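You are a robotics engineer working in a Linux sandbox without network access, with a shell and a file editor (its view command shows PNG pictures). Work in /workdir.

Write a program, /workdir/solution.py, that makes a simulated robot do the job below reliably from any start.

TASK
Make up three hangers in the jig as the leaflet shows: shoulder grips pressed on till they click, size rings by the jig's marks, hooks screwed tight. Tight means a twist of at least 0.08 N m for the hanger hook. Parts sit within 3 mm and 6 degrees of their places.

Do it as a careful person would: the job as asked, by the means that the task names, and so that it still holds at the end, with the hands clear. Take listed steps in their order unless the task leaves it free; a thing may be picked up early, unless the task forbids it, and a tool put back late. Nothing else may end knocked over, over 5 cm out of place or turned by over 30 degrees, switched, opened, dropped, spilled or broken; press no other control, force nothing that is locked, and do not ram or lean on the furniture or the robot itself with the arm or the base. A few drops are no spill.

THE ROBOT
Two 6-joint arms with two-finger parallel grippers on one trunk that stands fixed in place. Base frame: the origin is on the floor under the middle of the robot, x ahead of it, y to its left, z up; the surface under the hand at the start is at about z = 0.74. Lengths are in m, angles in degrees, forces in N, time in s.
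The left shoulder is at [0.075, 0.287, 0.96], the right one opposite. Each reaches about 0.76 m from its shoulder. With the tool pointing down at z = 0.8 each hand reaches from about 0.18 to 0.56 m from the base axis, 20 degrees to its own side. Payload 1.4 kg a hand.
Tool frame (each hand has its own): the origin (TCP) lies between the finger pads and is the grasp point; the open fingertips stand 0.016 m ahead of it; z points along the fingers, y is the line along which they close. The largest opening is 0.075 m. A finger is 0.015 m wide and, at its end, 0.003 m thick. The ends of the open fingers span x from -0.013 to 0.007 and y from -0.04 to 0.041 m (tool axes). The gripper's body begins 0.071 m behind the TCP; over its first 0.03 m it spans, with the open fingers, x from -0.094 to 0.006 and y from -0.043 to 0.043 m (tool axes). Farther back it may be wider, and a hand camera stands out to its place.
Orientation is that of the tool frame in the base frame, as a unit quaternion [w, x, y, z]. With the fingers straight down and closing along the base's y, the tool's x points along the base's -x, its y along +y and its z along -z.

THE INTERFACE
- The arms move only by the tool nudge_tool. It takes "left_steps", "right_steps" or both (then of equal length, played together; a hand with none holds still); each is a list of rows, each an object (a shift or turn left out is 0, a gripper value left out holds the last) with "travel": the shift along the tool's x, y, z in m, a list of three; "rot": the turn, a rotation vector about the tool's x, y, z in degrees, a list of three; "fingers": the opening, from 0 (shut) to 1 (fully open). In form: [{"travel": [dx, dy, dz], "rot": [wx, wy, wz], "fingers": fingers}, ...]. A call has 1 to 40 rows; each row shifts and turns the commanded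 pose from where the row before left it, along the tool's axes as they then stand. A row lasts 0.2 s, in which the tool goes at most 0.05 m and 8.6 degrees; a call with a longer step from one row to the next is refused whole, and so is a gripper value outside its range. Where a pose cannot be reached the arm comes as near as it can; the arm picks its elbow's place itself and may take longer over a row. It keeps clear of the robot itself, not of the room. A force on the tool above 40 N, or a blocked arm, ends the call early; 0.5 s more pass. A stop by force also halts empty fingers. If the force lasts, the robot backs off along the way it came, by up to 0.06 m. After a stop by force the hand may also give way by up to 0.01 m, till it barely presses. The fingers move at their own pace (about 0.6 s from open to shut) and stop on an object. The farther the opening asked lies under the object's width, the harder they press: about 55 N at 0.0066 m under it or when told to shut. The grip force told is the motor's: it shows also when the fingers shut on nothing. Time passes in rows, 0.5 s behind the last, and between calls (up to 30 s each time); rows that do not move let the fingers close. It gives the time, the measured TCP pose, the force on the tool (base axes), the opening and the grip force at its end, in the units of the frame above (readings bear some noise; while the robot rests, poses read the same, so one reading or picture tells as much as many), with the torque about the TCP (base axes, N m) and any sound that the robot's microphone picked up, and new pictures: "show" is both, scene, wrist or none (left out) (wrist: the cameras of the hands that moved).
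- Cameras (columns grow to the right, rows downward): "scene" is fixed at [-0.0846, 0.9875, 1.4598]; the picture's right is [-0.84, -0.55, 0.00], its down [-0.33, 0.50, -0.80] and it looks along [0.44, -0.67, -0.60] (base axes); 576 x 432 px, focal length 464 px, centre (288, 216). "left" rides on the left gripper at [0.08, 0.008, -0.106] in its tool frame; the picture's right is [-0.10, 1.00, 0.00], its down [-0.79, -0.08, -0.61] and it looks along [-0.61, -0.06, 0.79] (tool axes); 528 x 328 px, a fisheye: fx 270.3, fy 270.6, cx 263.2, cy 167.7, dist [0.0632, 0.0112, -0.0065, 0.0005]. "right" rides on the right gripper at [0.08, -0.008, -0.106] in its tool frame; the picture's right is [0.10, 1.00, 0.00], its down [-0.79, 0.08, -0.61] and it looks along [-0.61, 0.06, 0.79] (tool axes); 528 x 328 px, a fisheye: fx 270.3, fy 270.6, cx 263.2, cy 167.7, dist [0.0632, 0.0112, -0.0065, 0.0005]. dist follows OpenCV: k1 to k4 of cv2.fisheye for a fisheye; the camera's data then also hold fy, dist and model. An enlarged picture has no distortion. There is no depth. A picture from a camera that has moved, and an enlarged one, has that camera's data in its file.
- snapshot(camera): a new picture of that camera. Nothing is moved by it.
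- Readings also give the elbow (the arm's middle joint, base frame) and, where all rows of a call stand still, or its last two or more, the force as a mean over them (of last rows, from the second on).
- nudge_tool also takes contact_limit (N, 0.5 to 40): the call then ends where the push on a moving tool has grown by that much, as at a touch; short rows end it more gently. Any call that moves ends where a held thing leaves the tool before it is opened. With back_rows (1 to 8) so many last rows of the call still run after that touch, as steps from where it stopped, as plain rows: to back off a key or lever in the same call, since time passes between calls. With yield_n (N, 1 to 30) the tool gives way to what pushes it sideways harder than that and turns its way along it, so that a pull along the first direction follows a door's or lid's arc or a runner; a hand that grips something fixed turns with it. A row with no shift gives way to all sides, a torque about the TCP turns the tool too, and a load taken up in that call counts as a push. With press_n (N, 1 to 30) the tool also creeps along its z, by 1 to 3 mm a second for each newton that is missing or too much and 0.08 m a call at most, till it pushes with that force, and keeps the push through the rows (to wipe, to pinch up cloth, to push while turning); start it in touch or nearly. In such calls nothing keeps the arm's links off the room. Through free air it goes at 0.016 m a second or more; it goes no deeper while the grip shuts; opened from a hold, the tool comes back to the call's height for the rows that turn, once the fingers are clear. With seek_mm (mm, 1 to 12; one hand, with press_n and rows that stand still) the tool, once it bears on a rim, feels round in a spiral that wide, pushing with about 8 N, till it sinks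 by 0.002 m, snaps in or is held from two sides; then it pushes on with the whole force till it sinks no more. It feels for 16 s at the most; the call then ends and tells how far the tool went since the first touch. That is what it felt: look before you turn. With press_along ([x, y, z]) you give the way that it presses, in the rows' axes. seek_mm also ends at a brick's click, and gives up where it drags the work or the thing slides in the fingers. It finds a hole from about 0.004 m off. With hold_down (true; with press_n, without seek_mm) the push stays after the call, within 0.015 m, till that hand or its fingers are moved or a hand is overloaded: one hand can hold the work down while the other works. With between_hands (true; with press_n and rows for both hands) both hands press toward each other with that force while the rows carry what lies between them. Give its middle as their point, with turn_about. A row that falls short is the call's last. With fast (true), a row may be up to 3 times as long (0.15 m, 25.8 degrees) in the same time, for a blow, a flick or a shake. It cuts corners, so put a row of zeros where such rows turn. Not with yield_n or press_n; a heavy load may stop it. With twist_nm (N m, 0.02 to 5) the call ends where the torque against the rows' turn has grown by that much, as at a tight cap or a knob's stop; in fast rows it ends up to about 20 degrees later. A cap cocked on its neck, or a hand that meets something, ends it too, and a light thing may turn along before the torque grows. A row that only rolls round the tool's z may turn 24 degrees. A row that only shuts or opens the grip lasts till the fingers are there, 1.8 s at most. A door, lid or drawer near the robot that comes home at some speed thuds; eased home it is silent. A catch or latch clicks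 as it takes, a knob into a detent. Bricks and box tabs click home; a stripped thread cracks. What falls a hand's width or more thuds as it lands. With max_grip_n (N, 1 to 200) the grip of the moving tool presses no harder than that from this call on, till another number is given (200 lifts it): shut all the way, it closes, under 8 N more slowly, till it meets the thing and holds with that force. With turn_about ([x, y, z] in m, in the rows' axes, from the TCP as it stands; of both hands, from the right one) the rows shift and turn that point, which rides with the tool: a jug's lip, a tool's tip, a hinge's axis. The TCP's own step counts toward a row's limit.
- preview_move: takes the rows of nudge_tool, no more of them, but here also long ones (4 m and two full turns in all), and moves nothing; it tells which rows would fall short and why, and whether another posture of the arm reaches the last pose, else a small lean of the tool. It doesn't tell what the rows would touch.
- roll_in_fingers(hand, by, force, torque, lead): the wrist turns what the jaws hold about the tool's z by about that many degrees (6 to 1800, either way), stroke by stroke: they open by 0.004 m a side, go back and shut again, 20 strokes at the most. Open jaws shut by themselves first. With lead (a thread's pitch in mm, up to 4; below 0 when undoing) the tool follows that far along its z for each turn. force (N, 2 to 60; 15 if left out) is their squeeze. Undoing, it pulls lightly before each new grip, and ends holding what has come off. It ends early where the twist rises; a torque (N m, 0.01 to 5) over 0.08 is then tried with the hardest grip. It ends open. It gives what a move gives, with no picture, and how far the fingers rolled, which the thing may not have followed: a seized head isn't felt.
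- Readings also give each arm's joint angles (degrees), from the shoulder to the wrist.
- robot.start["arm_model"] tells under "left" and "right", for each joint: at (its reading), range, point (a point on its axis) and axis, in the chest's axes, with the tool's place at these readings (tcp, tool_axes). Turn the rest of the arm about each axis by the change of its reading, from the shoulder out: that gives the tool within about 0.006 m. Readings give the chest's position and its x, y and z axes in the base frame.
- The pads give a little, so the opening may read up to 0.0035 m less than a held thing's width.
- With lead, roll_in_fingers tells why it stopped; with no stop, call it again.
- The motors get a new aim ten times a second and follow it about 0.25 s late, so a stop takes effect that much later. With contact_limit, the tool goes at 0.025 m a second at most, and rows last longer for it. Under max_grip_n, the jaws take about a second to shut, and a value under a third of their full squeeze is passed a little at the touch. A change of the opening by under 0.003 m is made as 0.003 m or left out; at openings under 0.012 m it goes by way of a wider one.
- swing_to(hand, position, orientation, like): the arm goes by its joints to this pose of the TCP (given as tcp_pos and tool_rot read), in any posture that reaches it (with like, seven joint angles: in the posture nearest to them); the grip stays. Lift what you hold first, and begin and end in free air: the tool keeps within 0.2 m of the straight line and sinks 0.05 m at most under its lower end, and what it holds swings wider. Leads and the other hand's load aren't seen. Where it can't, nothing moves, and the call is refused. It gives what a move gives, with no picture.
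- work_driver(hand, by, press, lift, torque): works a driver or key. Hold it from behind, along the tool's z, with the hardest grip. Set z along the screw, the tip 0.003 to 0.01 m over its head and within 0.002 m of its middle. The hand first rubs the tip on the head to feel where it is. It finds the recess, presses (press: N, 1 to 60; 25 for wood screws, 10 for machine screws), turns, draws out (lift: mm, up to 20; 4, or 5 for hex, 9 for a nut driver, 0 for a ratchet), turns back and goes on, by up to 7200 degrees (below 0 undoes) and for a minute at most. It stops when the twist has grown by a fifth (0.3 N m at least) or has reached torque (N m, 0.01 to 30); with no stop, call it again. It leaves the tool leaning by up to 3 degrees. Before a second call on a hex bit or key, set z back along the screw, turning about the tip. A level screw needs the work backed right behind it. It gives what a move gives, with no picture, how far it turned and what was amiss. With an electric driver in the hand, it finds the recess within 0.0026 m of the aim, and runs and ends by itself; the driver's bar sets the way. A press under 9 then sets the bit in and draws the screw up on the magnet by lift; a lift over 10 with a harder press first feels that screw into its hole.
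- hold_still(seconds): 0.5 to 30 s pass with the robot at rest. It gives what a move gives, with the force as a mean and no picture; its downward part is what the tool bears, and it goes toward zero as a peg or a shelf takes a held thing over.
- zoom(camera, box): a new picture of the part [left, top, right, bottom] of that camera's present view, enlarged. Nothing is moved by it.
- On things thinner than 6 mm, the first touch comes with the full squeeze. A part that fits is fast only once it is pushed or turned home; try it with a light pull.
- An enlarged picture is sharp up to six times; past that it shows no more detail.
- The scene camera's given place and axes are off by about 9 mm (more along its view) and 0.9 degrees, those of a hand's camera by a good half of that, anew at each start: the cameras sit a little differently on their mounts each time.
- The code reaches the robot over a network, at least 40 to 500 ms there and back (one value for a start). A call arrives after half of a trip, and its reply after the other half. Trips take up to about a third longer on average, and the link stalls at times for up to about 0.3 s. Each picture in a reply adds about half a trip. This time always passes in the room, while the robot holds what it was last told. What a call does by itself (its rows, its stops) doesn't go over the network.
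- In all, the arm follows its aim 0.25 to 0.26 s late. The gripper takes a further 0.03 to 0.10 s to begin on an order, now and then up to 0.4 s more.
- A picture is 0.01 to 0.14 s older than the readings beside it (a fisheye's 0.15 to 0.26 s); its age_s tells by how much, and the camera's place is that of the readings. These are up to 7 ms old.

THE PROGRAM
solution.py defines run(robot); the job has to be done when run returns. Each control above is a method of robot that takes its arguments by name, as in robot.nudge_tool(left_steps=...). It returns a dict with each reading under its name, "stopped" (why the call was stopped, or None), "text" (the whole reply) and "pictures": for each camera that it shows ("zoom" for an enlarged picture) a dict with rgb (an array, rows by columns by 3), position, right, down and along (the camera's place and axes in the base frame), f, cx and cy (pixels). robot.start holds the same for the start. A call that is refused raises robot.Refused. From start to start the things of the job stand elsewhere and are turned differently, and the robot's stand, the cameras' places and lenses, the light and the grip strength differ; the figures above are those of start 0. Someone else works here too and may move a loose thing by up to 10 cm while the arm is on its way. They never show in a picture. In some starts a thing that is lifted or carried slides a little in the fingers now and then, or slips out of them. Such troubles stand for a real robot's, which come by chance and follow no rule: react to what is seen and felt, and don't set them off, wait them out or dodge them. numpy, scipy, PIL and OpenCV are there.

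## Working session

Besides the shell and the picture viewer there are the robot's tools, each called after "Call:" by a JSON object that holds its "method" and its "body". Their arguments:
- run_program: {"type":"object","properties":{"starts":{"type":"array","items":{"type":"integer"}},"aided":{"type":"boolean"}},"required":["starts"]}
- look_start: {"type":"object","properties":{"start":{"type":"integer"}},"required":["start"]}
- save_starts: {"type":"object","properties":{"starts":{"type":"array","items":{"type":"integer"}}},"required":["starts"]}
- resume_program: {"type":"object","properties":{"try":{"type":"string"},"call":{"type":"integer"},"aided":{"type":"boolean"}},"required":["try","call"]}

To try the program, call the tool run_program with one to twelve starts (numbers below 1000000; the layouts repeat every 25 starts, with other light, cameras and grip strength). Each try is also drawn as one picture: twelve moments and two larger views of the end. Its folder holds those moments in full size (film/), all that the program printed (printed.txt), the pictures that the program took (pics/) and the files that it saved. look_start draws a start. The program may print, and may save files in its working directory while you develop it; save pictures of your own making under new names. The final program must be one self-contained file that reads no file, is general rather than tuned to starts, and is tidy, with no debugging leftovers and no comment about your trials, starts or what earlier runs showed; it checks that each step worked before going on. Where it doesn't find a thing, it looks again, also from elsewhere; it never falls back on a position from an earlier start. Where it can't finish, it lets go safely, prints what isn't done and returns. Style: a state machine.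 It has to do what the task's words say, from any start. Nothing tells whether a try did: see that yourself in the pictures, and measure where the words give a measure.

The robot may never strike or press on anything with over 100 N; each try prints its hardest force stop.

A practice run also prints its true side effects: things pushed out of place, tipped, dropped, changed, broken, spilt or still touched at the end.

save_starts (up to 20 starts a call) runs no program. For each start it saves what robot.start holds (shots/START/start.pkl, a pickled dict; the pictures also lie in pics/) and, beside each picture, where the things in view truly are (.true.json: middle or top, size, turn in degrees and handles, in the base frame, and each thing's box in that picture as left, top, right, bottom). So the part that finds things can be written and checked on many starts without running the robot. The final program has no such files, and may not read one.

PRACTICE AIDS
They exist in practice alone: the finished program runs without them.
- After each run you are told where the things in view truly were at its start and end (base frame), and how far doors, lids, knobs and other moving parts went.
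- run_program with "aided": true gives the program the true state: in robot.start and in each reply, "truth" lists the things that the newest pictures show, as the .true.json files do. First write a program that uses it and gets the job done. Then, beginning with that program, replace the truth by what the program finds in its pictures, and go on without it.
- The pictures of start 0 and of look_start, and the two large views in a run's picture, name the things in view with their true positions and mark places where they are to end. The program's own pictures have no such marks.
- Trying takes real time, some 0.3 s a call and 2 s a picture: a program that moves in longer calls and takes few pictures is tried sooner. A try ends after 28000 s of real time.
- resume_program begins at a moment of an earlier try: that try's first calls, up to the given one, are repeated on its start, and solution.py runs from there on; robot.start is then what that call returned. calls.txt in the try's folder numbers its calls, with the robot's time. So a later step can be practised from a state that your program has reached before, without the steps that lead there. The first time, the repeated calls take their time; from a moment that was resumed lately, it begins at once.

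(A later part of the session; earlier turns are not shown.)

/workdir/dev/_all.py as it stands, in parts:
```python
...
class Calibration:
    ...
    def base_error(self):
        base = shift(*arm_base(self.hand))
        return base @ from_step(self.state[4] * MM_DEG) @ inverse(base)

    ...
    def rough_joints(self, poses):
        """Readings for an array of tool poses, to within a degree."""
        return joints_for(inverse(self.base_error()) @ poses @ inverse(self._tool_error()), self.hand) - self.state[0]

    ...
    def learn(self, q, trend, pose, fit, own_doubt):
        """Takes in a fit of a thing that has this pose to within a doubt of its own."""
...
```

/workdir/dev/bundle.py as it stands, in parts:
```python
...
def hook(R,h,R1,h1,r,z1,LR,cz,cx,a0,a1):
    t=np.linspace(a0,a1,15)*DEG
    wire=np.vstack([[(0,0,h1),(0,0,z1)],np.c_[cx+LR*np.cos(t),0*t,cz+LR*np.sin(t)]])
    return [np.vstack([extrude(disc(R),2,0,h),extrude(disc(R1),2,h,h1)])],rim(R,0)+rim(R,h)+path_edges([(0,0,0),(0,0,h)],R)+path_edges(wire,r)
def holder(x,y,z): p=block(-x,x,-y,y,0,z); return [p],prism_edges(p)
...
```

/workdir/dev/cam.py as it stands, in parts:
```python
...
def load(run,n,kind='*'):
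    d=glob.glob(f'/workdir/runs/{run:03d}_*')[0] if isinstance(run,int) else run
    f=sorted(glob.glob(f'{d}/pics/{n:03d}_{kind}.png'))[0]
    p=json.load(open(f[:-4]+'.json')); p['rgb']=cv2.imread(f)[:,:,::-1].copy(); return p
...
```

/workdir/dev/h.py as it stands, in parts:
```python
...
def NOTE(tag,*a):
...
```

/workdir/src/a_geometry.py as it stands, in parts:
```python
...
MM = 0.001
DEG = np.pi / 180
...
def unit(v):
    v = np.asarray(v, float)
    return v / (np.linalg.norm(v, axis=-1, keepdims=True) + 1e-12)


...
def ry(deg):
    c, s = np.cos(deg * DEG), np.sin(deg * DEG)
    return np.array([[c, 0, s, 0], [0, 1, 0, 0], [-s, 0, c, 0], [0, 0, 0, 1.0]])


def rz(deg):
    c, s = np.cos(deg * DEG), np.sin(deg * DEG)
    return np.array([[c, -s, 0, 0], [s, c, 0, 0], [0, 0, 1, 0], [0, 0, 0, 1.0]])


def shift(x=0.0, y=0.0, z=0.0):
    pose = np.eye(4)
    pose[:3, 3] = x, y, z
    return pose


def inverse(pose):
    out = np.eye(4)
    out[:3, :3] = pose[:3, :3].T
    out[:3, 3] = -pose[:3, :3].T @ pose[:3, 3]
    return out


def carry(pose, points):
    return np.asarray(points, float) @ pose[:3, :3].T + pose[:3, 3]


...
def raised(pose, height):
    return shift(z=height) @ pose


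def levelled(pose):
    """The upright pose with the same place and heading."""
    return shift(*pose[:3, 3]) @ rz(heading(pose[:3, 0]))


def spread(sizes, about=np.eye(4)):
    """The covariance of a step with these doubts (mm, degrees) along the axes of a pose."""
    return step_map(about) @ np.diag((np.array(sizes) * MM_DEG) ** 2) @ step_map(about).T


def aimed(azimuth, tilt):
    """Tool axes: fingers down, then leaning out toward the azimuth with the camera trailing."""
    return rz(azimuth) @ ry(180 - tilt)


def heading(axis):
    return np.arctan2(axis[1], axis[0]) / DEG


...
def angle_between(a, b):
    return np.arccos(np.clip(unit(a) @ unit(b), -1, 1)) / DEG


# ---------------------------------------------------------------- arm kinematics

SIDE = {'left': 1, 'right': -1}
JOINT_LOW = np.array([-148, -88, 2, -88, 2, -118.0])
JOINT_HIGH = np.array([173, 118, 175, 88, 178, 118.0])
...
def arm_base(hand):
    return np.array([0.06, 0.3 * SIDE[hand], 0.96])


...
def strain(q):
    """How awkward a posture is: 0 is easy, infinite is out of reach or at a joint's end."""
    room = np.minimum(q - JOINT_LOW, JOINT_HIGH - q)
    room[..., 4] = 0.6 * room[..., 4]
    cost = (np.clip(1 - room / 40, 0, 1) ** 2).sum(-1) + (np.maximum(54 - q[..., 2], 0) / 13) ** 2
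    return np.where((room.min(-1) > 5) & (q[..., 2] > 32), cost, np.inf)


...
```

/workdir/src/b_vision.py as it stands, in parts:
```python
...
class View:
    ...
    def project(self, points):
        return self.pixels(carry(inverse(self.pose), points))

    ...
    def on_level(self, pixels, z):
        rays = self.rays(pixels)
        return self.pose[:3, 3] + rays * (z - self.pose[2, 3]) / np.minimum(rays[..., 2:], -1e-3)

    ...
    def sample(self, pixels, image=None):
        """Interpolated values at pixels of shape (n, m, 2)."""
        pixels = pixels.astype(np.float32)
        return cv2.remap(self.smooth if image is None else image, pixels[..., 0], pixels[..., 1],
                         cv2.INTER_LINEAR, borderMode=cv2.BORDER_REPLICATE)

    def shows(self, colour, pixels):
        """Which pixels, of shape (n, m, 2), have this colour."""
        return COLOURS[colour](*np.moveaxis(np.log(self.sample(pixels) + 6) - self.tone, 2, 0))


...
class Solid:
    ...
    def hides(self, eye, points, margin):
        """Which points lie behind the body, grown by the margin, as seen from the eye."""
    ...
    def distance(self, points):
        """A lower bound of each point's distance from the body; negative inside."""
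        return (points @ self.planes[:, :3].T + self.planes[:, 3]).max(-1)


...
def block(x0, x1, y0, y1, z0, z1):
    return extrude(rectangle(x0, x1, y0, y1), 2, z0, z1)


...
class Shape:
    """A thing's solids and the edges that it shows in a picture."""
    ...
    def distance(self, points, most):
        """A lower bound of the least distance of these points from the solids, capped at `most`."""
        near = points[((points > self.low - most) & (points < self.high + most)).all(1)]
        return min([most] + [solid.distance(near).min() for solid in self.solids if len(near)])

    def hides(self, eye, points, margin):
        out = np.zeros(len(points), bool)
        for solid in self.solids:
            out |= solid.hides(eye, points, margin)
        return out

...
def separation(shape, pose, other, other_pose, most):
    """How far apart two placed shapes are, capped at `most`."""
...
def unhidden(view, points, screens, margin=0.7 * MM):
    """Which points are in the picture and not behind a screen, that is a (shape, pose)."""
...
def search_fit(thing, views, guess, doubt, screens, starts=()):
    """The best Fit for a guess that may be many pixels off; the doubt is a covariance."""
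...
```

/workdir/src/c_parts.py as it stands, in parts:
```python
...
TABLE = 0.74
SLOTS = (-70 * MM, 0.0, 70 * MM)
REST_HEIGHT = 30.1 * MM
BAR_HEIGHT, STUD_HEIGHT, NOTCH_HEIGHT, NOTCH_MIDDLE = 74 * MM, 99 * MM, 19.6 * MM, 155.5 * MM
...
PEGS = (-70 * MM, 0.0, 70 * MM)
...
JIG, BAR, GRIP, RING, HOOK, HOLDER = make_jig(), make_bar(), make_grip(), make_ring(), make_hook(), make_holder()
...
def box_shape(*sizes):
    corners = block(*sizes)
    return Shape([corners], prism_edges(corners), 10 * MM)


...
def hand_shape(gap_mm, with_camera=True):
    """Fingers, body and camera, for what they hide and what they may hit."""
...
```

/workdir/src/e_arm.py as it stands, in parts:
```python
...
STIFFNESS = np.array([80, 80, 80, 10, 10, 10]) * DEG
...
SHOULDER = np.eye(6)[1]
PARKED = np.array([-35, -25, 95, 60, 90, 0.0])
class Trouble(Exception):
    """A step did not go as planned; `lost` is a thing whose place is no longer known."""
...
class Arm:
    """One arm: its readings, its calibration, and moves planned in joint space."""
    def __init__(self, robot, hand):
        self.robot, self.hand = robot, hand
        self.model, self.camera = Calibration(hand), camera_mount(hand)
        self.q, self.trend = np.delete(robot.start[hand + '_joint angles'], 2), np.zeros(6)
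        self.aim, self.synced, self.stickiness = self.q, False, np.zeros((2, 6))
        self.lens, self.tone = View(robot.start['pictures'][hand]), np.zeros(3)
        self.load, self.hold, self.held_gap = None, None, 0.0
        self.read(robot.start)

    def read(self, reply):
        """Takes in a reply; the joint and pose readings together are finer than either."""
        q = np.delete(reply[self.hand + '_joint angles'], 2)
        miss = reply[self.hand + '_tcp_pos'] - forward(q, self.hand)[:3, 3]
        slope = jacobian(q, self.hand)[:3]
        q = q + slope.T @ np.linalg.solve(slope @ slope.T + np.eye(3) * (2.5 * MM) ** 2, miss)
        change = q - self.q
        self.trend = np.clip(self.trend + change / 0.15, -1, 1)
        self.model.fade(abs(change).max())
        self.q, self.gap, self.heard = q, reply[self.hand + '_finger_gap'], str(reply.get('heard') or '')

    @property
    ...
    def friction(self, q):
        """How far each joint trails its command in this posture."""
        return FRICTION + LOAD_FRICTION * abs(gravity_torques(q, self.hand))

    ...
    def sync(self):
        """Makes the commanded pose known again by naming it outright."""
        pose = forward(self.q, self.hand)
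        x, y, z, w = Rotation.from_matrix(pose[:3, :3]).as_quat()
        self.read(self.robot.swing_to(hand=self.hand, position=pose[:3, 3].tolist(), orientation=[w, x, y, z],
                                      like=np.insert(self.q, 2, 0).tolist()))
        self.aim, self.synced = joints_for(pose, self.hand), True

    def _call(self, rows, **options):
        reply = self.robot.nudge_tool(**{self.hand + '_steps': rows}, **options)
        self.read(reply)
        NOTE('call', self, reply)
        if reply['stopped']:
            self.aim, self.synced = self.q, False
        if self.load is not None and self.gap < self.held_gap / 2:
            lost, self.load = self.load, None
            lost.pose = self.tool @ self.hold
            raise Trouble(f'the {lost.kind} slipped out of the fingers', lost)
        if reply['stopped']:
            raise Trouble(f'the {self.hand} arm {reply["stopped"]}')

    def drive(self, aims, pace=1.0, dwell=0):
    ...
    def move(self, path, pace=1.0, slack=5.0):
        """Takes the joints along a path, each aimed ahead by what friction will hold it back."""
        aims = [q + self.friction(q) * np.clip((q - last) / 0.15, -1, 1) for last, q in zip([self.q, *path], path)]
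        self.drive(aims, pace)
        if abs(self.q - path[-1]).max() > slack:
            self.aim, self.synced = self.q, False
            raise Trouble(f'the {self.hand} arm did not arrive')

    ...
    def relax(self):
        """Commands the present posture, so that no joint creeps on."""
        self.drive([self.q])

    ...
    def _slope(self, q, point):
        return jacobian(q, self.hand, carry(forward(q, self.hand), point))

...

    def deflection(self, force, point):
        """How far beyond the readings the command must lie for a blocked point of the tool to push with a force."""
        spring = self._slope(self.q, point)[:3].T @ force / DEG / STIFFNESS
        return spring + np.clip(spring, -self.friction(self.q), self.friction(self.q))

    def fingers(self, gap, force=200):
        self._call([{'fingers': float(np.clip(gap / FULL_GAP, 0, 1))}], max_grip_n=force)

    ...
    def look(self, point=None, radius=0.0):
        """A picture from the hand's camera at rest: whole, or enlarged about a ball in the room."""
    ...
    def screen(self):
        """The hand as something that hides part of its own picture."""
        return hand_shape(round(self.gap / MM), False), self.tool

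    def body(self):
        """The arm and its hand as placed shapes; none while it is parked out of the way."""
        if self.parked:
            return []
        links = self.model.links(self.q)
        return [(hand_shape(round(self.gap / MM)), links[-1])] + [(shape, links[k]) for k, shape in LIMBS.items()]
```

View /workdir/m.png

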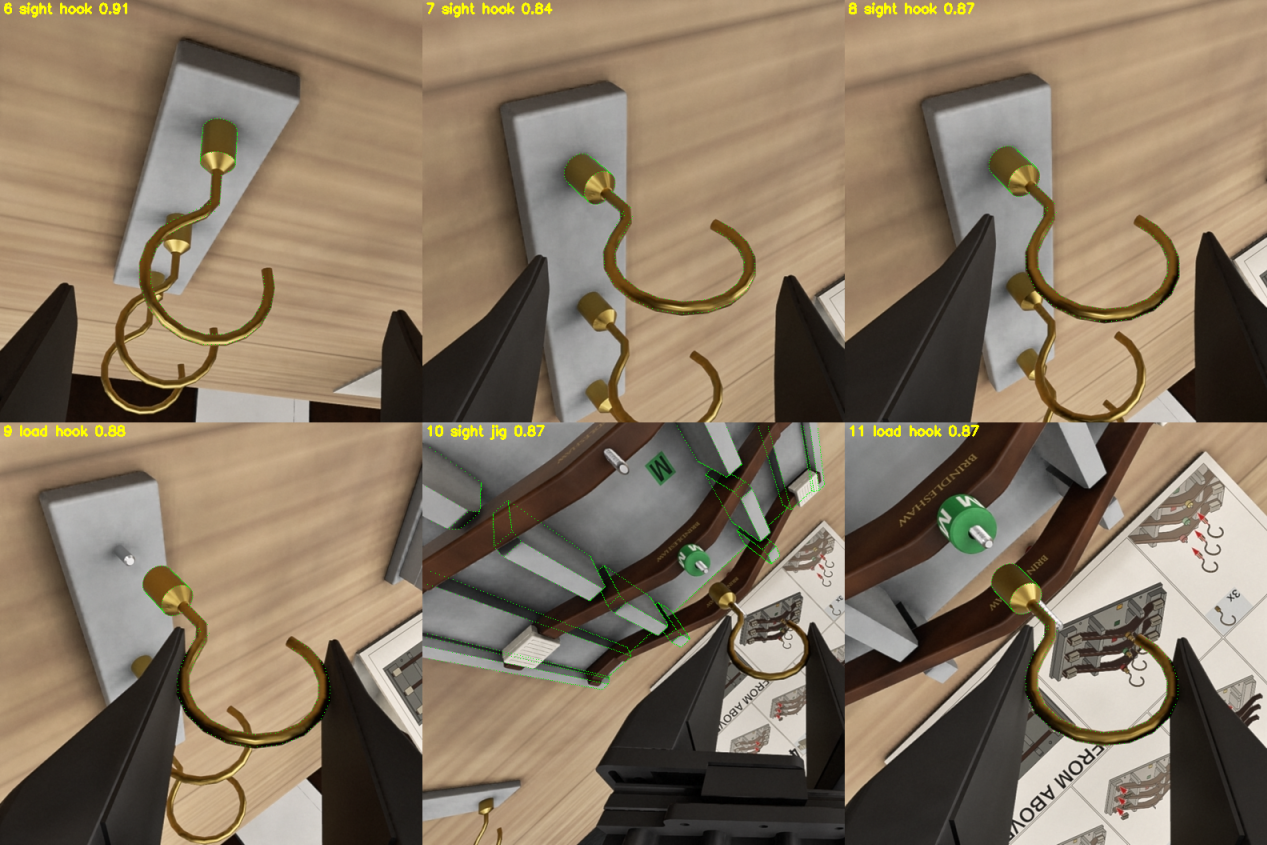

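```bash
cd /workdir && cat > src/f_finding.py <<'E'


# ---------------------------------------------------------------- finding things on the table

# A kind's shape and colours, the radius of a close look at it, and, seen from above as it rests on
# the table: its pose, the height of its top and the turns that differ.
Kind = collections.namedtuple('Kind', 'shape colours radius resting top turns')
BAR_LYING = shift(0.0495, 0, 0.006) @ ry(-90)
KINDS = {'jig': Kind(JIG, ['pale'], 0.2, np.eye(4), 0.02, range(-12, 13, 4)),
         'holder': Kind(HOLDER, ['pale'], 0.12, np.eye(4), 0.011, range(0, 180, 5)),
         'bar': Kind(BAR, ['brown'], 0.1, BAR_LYING, 0.009, range(0, 360, 4)),
         'ring': Kind(RING, ['yellow', 'green', 'red'], 0.045, np.eye(4), 0.009, [0]),
         'grip': Kind(GRIP, ['pale'], 0.045, np.eye(4), 0.012, range(0, 180, 15)),
         'hook': Kind(HOOK, ['brass'], 0.065, np.eye(4), 0.0, [])}
CELL = 3 * MM


class Thing:
    """A thing and where it is taken to be."""

    def __init__(self, kind, pose, colour=None):
        self.kind, self.shape, self.pose = kind, KINDS[kind].shape, pose
        self.colour = colour or KINDS[kind].colours[0]

    @property
    def middle(self):
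        return carry(self.pose, self.shape.middle)

    def doubt(self, slide, turn):
        """Covariance, in the thing's axes, of a slide (mm) and a turn (degrees) on what it rests on."""
        lean = 1.5 if self.kind == 'hook' else 0.4
        return spread([slide, slide, 0.4, lean, lean, turn], inverse(self.pose) @ shift(*self.pose[:3, 3]))

    def slide_to(self, pose):
        """Takes on just that part of a new pose that is a slide and a turn on a level."""
        self.pose = rz(heading(pose[:3, :3] @ self.pose[0, :3])) @ self.pose
        self.pose[:2, 3] += (carry(pose, self.shape.middle) - self.middle)[:2]


def covered(view, screens):
    """The pixels that these placed shapes cover."""
    mask = np.zeros(view.rgb.shape[:2], np.uint8)
    for shape, pose in screens:
        for solid in shape.solids:
            corners = carry(inverse(view.pose) @ pose, solid.corners[::len(solid.corners) // 24 + 1])
            points = np.vstack([(corners + corner) / 2 for corner in corners])
            pixels = view.pixels(points[points[:, 2] > 0.01]).clip(-3000, 3000).astype(np.int32)
            if len(pixels):
                cv2.fillConvexPoly(mask, cv2.convexHull(pixels), 1)
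    return cv2.dilate(mask, np.ones((5, 5))) > 0


def table_tone(view, screens):
    """The logarithms of the red, green and blue of the bare table in a picture."""
    rows, columns = np.nonzero(~covered(view, screens))
    rows, columns = rows[::7], columns[::7]
    x, y = view.on_level(np.c_[columns, rows], TABLE)[:, :2].T
    pixels = np.log(view.smooth[rows, columns][(x > 0.25) & (x < 0.75) & (abs(y) < 0.8)] + 6)
    pixels = pixels[pixels[:, 1] > np.percentile(pixels[:, 1], 80) - 0.4]
    warmth = pixels[:, 0] - pixels[:, 2]
    return np.median(pixels[abs(warmth - np.percentile(warmth, 75)) < 0.05], axis=0)


@functools.lru_cache(maxsize=None)
def footprint(kind, turn):
    """A thing seen from above, as a filter that scores 1 for a perfect match."""
    shape, pose = KINDS[kind].shape, rz(turn) @ KINDS[kind].resting
    half = int(shape.radius / CELL) + 8
    inside = np.zeros((2 * half + 1, 2 * half + 1), np.uint8)
    for solid in shape.solids:
        cells = carry(pose, solid.corners)[:, 1::-1] / CELL + half
        cv2.fillConvexPoly(inside, cv2.convexHull((cells * 16).astype(np.int32)), 1, shift=4)
    border = cv2.dilate(inside, np.ones((11, 11))) - cv2.dilate(inside, np.ones((3, 3)))
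    return (inside / inside.sum() - border / border.sum()).astype(np.float32)


def level_grid(low, high, z, step=CELL):
    """Points between two corners on a level, as an array of rows and columns."""
    return np.stack(np.meshgrid(*(np.arange(a, b, step) for a, b in zip(low, high)), [z], indexing='ij'), -1)[:, :, 0]


def resting_guesses(view, screens, kind, low, high, most):
    """What looks like this kind of thing on the table between two corners, the likeliest first."""
    shape, colours, _, resting, top, turns = KINDS[kind]
    grid = level_grid(low - shape.radius - 0.02, high + shape.radius + 0.02, TABLE + top)
    pixels, guesses = view.project(grid), []
    seen = view.inside(pixels) & (view.sample(pixels, covered(view, screens).astype(np.float32)) < 0.5)
    allowed = ((grid[..., :2] >= low) & (grid[..., :2] <= high)).all(-1)
    for colour in colours:
        level = np.where(seen, view.shows(colour, pixels) - 0.5, 0).astype(np.float32)
        best, turned = np.zeros(level.shape), np.zeros(level.shape)
        for turn in turns:
            score = cv2.filter2D(level, -1, footprint(kind, turn), borderType=cv2.BORDER_CONSTANT) * allowed
            best, turned = np.maximum(best, score), np.where(score > best, turn, turned)
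        for _ in range(most):
            cell = np.unravel_index(best.argmax(), best.shape)
            if best[cell] < 0.4:
                break
            guesses.append((best[cell], Thing(kind, shift(*grid[cell][:2], TABLE) @ rz(turned[cell]) @ resting, colour)))
            best[np.linalg.norm(grid - grid[cell], axis=2) < min(shape.radius, 0.04) + 0.004] = 0
    return [thing for _, thing in sorted(guesses, key=lambda guess: -guess[0])]


def mark_patches(view, screens, jig):
    """Per ring colour: the places across the jig, on a millimetre grid, at which its plate shows that colour."""
    grid = level_grid((-0.1, -0.065), (0.1, 0.065), PLATE_HEIGHT + 0.3 * MM, MM).reshape(-1, 3)
    grid = grid[unhidden(view, carry(jig.pose, grid), screens, 0.0)]
    pixels = view.project(carry(jig.pose, grid))[None]
    return {colour: grid[view.shows(colour, pixels)[0], 0] for colour in KINDS['ring'].colours} if len(grid) else {}
E
python3 - <<'E'
import re
p='/workdir/src/c_parts.py'; s=open(p).read()
old=s[s.index("REST_HEIGHT = 30.1"):s.index("PEGS = ")]
new='''PLATE_HEIGHT, REST_HEIGHT = 12.1 * MM, 30.1 * MM
BAR_HEIGHT, STUD_HEIGHT, NOTCH_MIDDLE = 74 * MM, 99 * MM, 155.5 * MM
GRIP_HEIGHT, GRIP_SEAT = 15.7 * MM, 11 * MM
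LOOP_RADIUS, LOOP_HEIGHT, THREAD_DEPTH = 22 * MM, 59.8 * MM, 11 * MM
HOLDER_HEIGHT, PEG_HEIGHT = 12.2 * MM, 22 * MM
'''
s=s.replace(old,new); open(p,'w').write(s)

p='/workdir/src/e_arm.py'; s=open(p).read()
s=s.replace('''        self.load, self.hold, self.held_gap = None, None, 0.0
''','''        self.load, self.hold, self.held_gap, self.heard = None, None, 0.0, ''
''')
s=s.replace('''        self.q, self.gap, self.heard = q, reply[self.hand + '_finger_gap'], str(reply.get('heard') or '')
''','''        self.q, self.gap = q, reply[self.hand + '_finger_gap']
        self.heard += str(reply.get('heard') or '')
        if reply.get('stopped'):
            self.aim, self.synced = self.q, False
        if self.load is not None:
            self.load.pose = self.tool @ self.hold
            if self.gap < self.held_gap / 2:
                lost, self.load = self.load, None
                raise Trouble(f'the {lost.kind} slipped out of the fingers', lost)
''')
s=s.replace('''        self.read(reply)
        NOTE('call', self, reply)
        if reply['stopped']:
            self.aim, self.synced = self.q, False
        if self.load is not None and self.gap < self.held_gap / 2:
            lost, self.load = self.load, None
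            lost.pose = self.tool @ self.hold
            raise Trouble(f'the {lost.kind} slipped out of the fingers', lost)
        if reply['stopped']:
            raise Trouble(f'the {self.hand} arm {reply["stopped"]}')
''','''        NOTE('call', self, reply)
        self.read(reply)
        if reply['stopped']:
            raise Trouble(f'the {self.hand} arm was stopped: {reply["stopped"]}')
''')
s=s.replace('''    def deflection(self, force, point):
        """How far beyond the readings the command must lie for a blocked point of the tool to push with a force."""
        spring = self._slope(self.q, point)[:3].T @ force / DEG / STIFFNESS
        return spring + np.clip(spring, -self.friction(self.q), self.friction(self.q))
''','''    def deflection(self, q, force, point):
        """How far beyond a posture the command must lie for a blocked point of the tool to push with a force."""
        spring = self._slope(q, point)[:3].T @ force / DEG / STIFFNESS
        return spring + np.clip(spring, -self.friction(q), self.friction(q))

    def lean_on(self, force, seconds):
        """Has the robot itself press with a force."""
        self._call([{}] * round(seconds / 0.2), press_n=float(np.linalg.norm(force)), hold_down=True,
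                   press_along=(unit(force) @ self.tool[:3, :3]).tolist())
        self.aim, self.synced = self.q, False
''')
open(p,'w').write(s)
E
cat > src/g_cell.py <<'E'


# ---------------------------------------------------------------- the work place, and ways through it

LEAFLET = box_shape(215, 360, -220, 230, 0, 275)
TRUNK = Shape([block(-200, 150, -480, 480, 780, 915), block(-20, 130, -380, 380, 915, 1010)])
WAY_MARGIN = 22 * MM


def lifted(arm, q, height):
    """A posture above this one, drawn in toward the shoulder if the arm is too short for it."""
    tool = arm.model.tool(q)
    inward = unit(np.r_[(arm_base(arm.hand) - tool[:3, 3])[:2], 0])
    for back in (0, 0.03, 0.06):
        above = arm.model.rough_joints(shift(*inward * back) @ raised(tool, height))
        if np.isfinite(strain(above)):
            return above
    return q - SHOULDER * height / 0.009


class Cell:
    """Both arms, all that is known of the things around them, and free ways among these."""

    def __init__(self, robot):
        self.robot, self.arms = robot, [Arm(robot, hand) for hand in SIDE]
        self.jig, self.things, self.random = None, [], np.random.default_rng(0)

    def of_kind(self, kind):
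        return [thing for thing in self.things if thing.kind == kind]

    def other(self, arm):
        return self.arms[self.arms[0] is arm]

    def by_nearness(self, point):
        return sorted(self.arms, key=lambda arm: np.linalg.norm(point - arm_base(arm.hand)))

    def placed(self, ignore=()):
        return [(thing.shape, thing.pose) for thing in [self.jig, *self.things] if thing and thing not in ignore]

    def obstacles(self, ignore=()):
        return self.placed(ignore) + ([(LEAFLET, self.jig.pose)] if self.jig else [])

    def screens(self, ignore=()):
        """What may hide a thing from a camera."""
        return [arm.screen() for arm in self.arms] + self.placed(ignore)

    def clearance(self, arm, q, gap, ignore=(), alone=False, most=0.03):
        """How far the arm stays from everything in a posture; `alone` leaves out load, table and other arm."""
        links = arm.model.links(q)
        moving = [(hand_shape(round(gap / MM)), links[-1])]
        obstacles = self.obstacles((*ignore, arm.load)) + [(TRUNK, arm.model.base_error())]
        least = most
        if not alone:
            moving += [(arm.load.shape, links[-1] @ arm.hold)] if arm.load else []
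            obstacles += self.other(arm).body()
            least = min(carry(pose, shape.points)[:, 2].min() - TABLE for shape, pose in moving)
        least = min([least] + [separation(*part, *obstacle, most) for part in moving for obstacle in obstacles])
        joints = [link[:3, 3] for link in links[2:5]]
        forearm = np.vstack([np.linspace(a, b, 6) for a, b in zip(joints, joints[1:])])
        for shape, pose in obstacles + moving[1:]:
            least = min(least, shape.distance(carry(inverse(pose), forearm), most + 0.04) - 0.04)
        upper_arm = np.linspace(links[1][:3, 3], links[2][:3, 3], 8)
        for shape, pose in moving:
            least = min(least, shape.distance(carry(inverse(pose), upper_arm), most + 0.035) - 0.035)
        return least

    def _leg_is_free(self, arm, a, b, room_a, room_b):
        """Whether the straight way between two postures keeps its distance, or gains it from a tight end."""
        count = int(abs(b - a).max() / 2.5) + 2
        for k in sorted(range(1, count), key=lambda k: -(k & -k)):
            need = min(WAY_MARGIN, room_a + (k - 1) * 2 * MM, room_b + (count - k - 1) * 2 * MM) - 1.5 * MM
            if self.clearance(arm, a + (b - a) * k / count, arm.gap) < need:
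                return False
        return True

    def _way(self, arm, goal, samples):
        """The shortest free way through postures that lie above and about the straight one, or None."""
        random = self.random
        nodes = [arm.q, goal] + [lifted(arm, q, height) for q in (arm.q, goal) for height in (0.025, 0.05, 0.1, 0.16)]
        for _ in range(samples):
            blend = arm.q + (goal - arm.q) * np.clip(random.uniform(-0.2, 1.2) + random.normal(0, 0.2, 6), 0, 1)
            nodes.append(lifted(arm, blend, random.uniform(0, 0.22)) + random.normal(0, samples / 20, 6))
        nodes = np.clip(nodes, JOINT_LOW + 2, JOINT_HIGH - 2)
        nodes[:2] = arm.q, goal
        rooms = np.array([self.clearance(arm, q, arm.gap) for q in nodes])
        usable = rooms > np.where(np.arange(len(nodes)) < 10, min(rooms[:2]) - MM, WAY_MARGIN)
        lengths = np.linalg.norm((nodes[:, None] - nodes) * [1, 1.5, 1, 0.5, 0.5, 0.4], axis=2) + 3
        lengths, free = np.where(np.outer(usable, usable), lengths, np.inf), set()
        for _ in range(3 * samples + 30):
            before, route = dijkstra(lengths, indices=1, return_predecessors=True)[1], [0]
            if before[0] < 0:
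                break
            while route[-1] != 1:
                route.append(before[route[-1]])
            for leg in zip(route, route[1:]):
                if leg not in free and not self._leg_is_free(arm, *nodes[[*leg]], *rooms[[*leg]]):
                    lengths[leg] = lengths[leg[::-1]] = np.inf
                    break
                free.add(leg)
            else:
                return list(nodes[route[1:]])
        return None

    def travel(self, arm, goal):
        """Takes the arm to these joint readings by a free way."""
        if not np.isfinite(goal).all():
            raise Trouble(f'the {arm.hand} arm cannot reach that far')
        if not arm.synced:
            arm.sync()
        path = self._way(arm, goal, 0) or self._way(arm, goal, 60) or self._way(arm, goal, 250)
        if not path:
            raise Trouble(f'no free way for the {arm.hand} arm')
        arm.move(path, 0.6 if arm.load else 1.0)
        arm.relax()

    def park(self, arm):
        if not arm.parked:
            self.travel(arm, PARKED)

    def move_to_vantage(self, arm, point, distance, steep=25, turn=0):
        """Takes the camera to where it sees a point about `steep` degrees off the vertical; tells whether it can."""
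        self.park(self.other(arm))
        radial, poses, costs = heading(point - arm_base(arm.hand)), [], []
        for azimuth, slant, far in itertools.product(range(-60, 61, 15), range(-10, 71, 10), (0.85, 1, 1.2, 1.5, 2)):
            camera = aimed(radial + azimuth, slant - 23) @ arm.camera
            camera[:3, 3] = point - aimed(radial + azimuth, slant)[:3, 2] * distance * far
            poses.append(camera @ inverse(arm.camera))
            costs.append(((azimuth - turn) / 45) ** 2 + ((slant - steep) / 25) ** 2 + 8 * np.log(far) ** 2)
        joints = arm.model.rough_joints(np.array(poses))
        for k in cheapest(np.array(costs) + strain(joints), 40):
            if self.clearance(arm, joints[k], arm.gap) > 0.025:
                self.travel(arm, joints[k])
                return True
        return False

    def move_to_side_view(self, arm, points, across):
        """Takes the camera to where it sees these points at an angle to a level direction; tells whether it can."""
        middle, poses, costs = points.mean(0), [], []
        for azimuth, dip, far, aside, under in itertools.product(range(0, 360, 12), (12, 22, 32, 45),
                                                                 (0.2, 0.26, 0.33, 0.42), (-25, 0, 25), (0, 25)):
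            camera = aimed(azimuth + aside, 90 - dip - 23 - under) @ arm.camera
            camera[:3, 3] = middle - aimed(azimuth, 90 - dip)[:3, 2] * far
            poses.append(camera @ inverse(arm.camera))
            slant = angle_between(aimed(azimuth, 90 - dip)[:3, 2], across)
            costs.append(far / (np.sin(slant * DEG) ** 2 + 0.01) / 0.1 + dip / 30 + abs(aside) / 80 + under / 80)
        joints, other = arm.model.rough_joints(np.array(poses)), self.other(arm)
        screens = self.placed([other.load]) + other.body()
        for k in cheapest(np.array(costs) + strain(joints), 400):
            eye = (poses[k] @ arm.camera)[:3, 3]
            if (not any(shape.hides(carry(inverse(pose), eye), carry(inverse(pose), points), 0).any()
                        for shape, pose in screens) and self.clearance(arm, joints[k], arm.gap, most=0.06) > 0.05):
                self.travel(arm, joints[k])
                return True
        return False


# ---------------------------------------------------------------- looking at known things

JIG_CORNERS = np.array([0.3, -0.5]), np.array([0.8, 0.6])
WORK_CORNERS = np.array([-0.27, -0.68]), np.array([0.21, 0.68])
# The play of what a part is set on, and of a part in the fingers (along the tool's axes).
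PLAY = {'jig': np.zeros((6, 6)), 'holder': spread([1.5, 1.5, 0.4, 0.3, 0.3, 1]),
        'bar': spread([0.5, 0.7, 0.3, 0.1, 1.2, 0.3], shift(z=30 * MM))}
HOLD_PLAY = {'bar': [1.5, 0.5, 1.5, 1, 3, 1], 'grip': [1.5, 0.5, 1.5, 1, 3, 1],
             'ring': [1.5, 0.5, 1.5, 1, 3, 1], 'hook': [1.5, 0.7, 1.5, 2, 3, 2]}


def find(cell, arm, thing, doubt, point=None, radius=None, view=None, starts=()):
    """Fits a thing, near where it is taken to be, to a close look at it."""
    view = view or arm.look(thing.middle if point is None else point, radius or KINDS[thing.kind].radius)
    doubt = doubt + (0 if thing is arm.load else arm.model.doubt(arm.q, arm.trend, thing.pose))
    fit = search_fit(thing, [view], thing.pose, doubt, cell.screens([thing]), starts)
    NOTE('fit', arm, thing, [view], fit)
    return fit


def register(cell, arm, starts=()):
    """Corrects the arm's calibration by a look at the jig; tells whether the jig was seen."""
    fit = find(cell, arm, cell.jig, PLAY['jig'], starts=starts)
    if fit.good:
        arm.model.learn(arm.q, arm.trend, cell.jig.pose, fit, PLAY['jig'])
    return fit.good


def sight(cell, arm, thing, slide, turn, point=None):
    """Finds a resting thing anew, and corrects the arm's calibration by it; tells whether it was seen."""
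    doubt = thing.doubt(slide, turn)
    fit = find(cell, arm, thing, doubt, point)
    if fit.good:
        seen = inverse(arm.tool) @ fit.pose
        arm.model.learn(arm.q, arm.trend, thing.pose, fit, doubt)
        thing.slide_to(arm.tool @ seen)
    return fit.good


def sight_load(cell, arm):
    """Finds how the load sits in the fingers."""
    thing = arm.load
    view = arm.look(thing.middle if thing.kind == 'hook' else arm.tool[:3, 3], KINDS[thing.kind].radius)
    for looseness in (1, 4):
        thing.pose = arm.tool @ arm.hold
        doubt = spread(np.multiply(HOLD_PLAY[thing.kind], looseness), inverse(arm.hold))
        fit = find(cell, arm, thing, doubt, view=view)
        if fit.good and fit.surprise < 30:
            thing.pose, arm.hold = fit.pose, inverse(arm.tool) @ fit.pose
            return
    raise Trouble(f'the {thing.kind} does not sit well in the fingers')


def compare(cell, eyes, thing, spot):
    """Finds a thing together with what it goes on, from each of these arms' cameras. Gives the spot's pose as seen.

    Each further picture is shifted so that it shows the spot where the first one does.
    """
    anchor, views, seen = spot.anchor, [], None
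    point = carry(spot.pose, [0, 0, {'bar': 0.04, 'hook': 0.022}.get(thing.kind, 0.012)])
    for eye in eyes:
        view = eye.look(point, {'bar': 0.2, 'hook': 0.065}.get(thing.kind, 0.05))
        fit = find(cell, eye, anchor, PLAY[anchor.kind], view=view)
        if fit.good:
            moved = fit.pose @ inverse(anchor.pose)
            seen = moved if seen is None else seen
            view.pose = shift(*(carry(seen, point) - carry(moved, point))) @ view.pose
            views.append(view)
    if not views:
        raise Trouble(f'the {anchor.kind} is not to be seen')
    screens = cell.screens([thing, anchor]) + [(anchor.shape, seen @ anchor.pose)]
    fit = search_fit(thing, views, thing.pose, spread([2, 2, 2, 2, 2, 2], shift(*thing.shape.middle)), screens)
    NOTE('fit', eyes[0], thing, views, fit)
    if not fit.good:
        raise Trouble(f'the {thing.kind} is not to be seen')
    thing.pose = fit.pose
    if thing is eyes[0].load:
        eyes[0].hold = inverse(eyes[0].tool) @ fit.pose
    return seen @ spot.pose


# ---------------------------------------------------------------- looking for things

def look_for_jig(cell, arm):
    """Looks for the jig in the camera's whole view and ties the arm's calibration to it; tells whether it could."""
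    view = arm.look()
    arm.tone = view.tone = table_tone(view, cell.screens([cell.jig]))
    for guess in resting_guesses(view, cell.screens([cell.jig]), 'jig', *JIG_CORNERS, 2):
        known, cell.jig = cell.jig, guess
        fit = find(cell, arm, guess, guess.doubt(15, 4))
        cell.jig = known
        if fit.good:
            cell.jig = known or Thing('jig', shift(*fit.pose[:2, 3], TABLE) @ rz(heading(fit.pose[:3, 0])))
            return register(cell, arm, [fit.pose])
    return False


def adopt(cell, arm, guesses, slide, turn, view=None):
    """Adds the one of these guesses to the known things that a close look bears out best; tells whether any was."""
    view = view or arm.look(guesses[0].middle, 1.2 * guesses[0].shape.radius + 0.02)
    fits = [find(cell, arm, guess, guess.doubt(slide, turn), view=view) for guess in guesses]
    fit, thing = max(zip(fits, guesses), key=lambda pair: pair[0].score)
    thing.slide_to(fit.pose)
    free = all(separation(thing.shape, thing.pose, *other, MM) > -1.5 * MM for other in cell.placed())
    if fit.good and fit.support > 0.65 and free:
        cell.things.append(thing)
    return thing in cell.things


def lacks(cell, kind, colour=None):
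    """Whether fewer such things are known than the job has."""
    known = [thing for thing in cell.of_kind(kind) if colour in (None, thing.colour)]
    return len(known) < (1 if kind == 'ring' and colour else {'holder': 1, 'grip': 6}.get(kind, 3))


def look_for_parts(cell, arm):
    """Adds what the camera's whole view shows of the things that are still missing from the table."""
    view, corners = arm.look(), [corner + cell.jig.pose[:2, 3] for corner in WORK_CORNERS]
    for kind in ('holder', 'bar', 'ring', 'grip'):
        for guess in resting_guesses(view, cell.screens(), kind, *corners, 8) if lacks(cell, kind) else []:
            free = all(separation(guess.shape, guess.pose, *other, MM) > -3 * MM for other in cell.placed())
            if free and lacks(cell, kind, guess.colour):
                adopt(cell, arm, [guess], 5, 8)


def look_for_hooks(cell, arm, holder):
    """Adds the hooks that the camera shows on the holder's pegs, the nearest first."""
    feet = [holder.pose @ shift(peg, 0, HOLDER_HEIGHT) for peg in PEGS]
    for foot in sorted(feet, key=lambda foot: np.linalg.norm(foot[:3, 3] - arm.tool[:3, 3])):
        if lacks(cell, 'hook') and not occupied(cell, foot):
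            adopt(cell, arm, [Thing('hook', foot @ rz(turn)) for turn in range(0, 360, 45)], 2, 15)


def occupied(cell, pose, but=None):
    """Whether a hook stands at this pose."""
    return any(np.linalg.norm(hook.pose[:3, 3] - pose[:3, 3]) < 0.02 for hook in cell.of_kind('hook') if hook is not but)
E
python3 - <<'E'
p='/workdir/src/a_geometry.py'; s=open(p).read()
old=s[s.index("def levelled(pose):"):s.index("def spread(")]
s=s.replace(old,'')
s=s.replace('''

# ---------------------------------------------------------------- arm kinematics''','''

def cheapest(costs, most):
    """Indices of the lowest finite costs, in rising order."""
    order = np.argsort(costs)[:most]
    return order[np.isfinite(costs[order])]


# ---------------------------------------------------------------- arm kinematics''')
open(p,'w').write(s)
E
```

```text
(no output)
```

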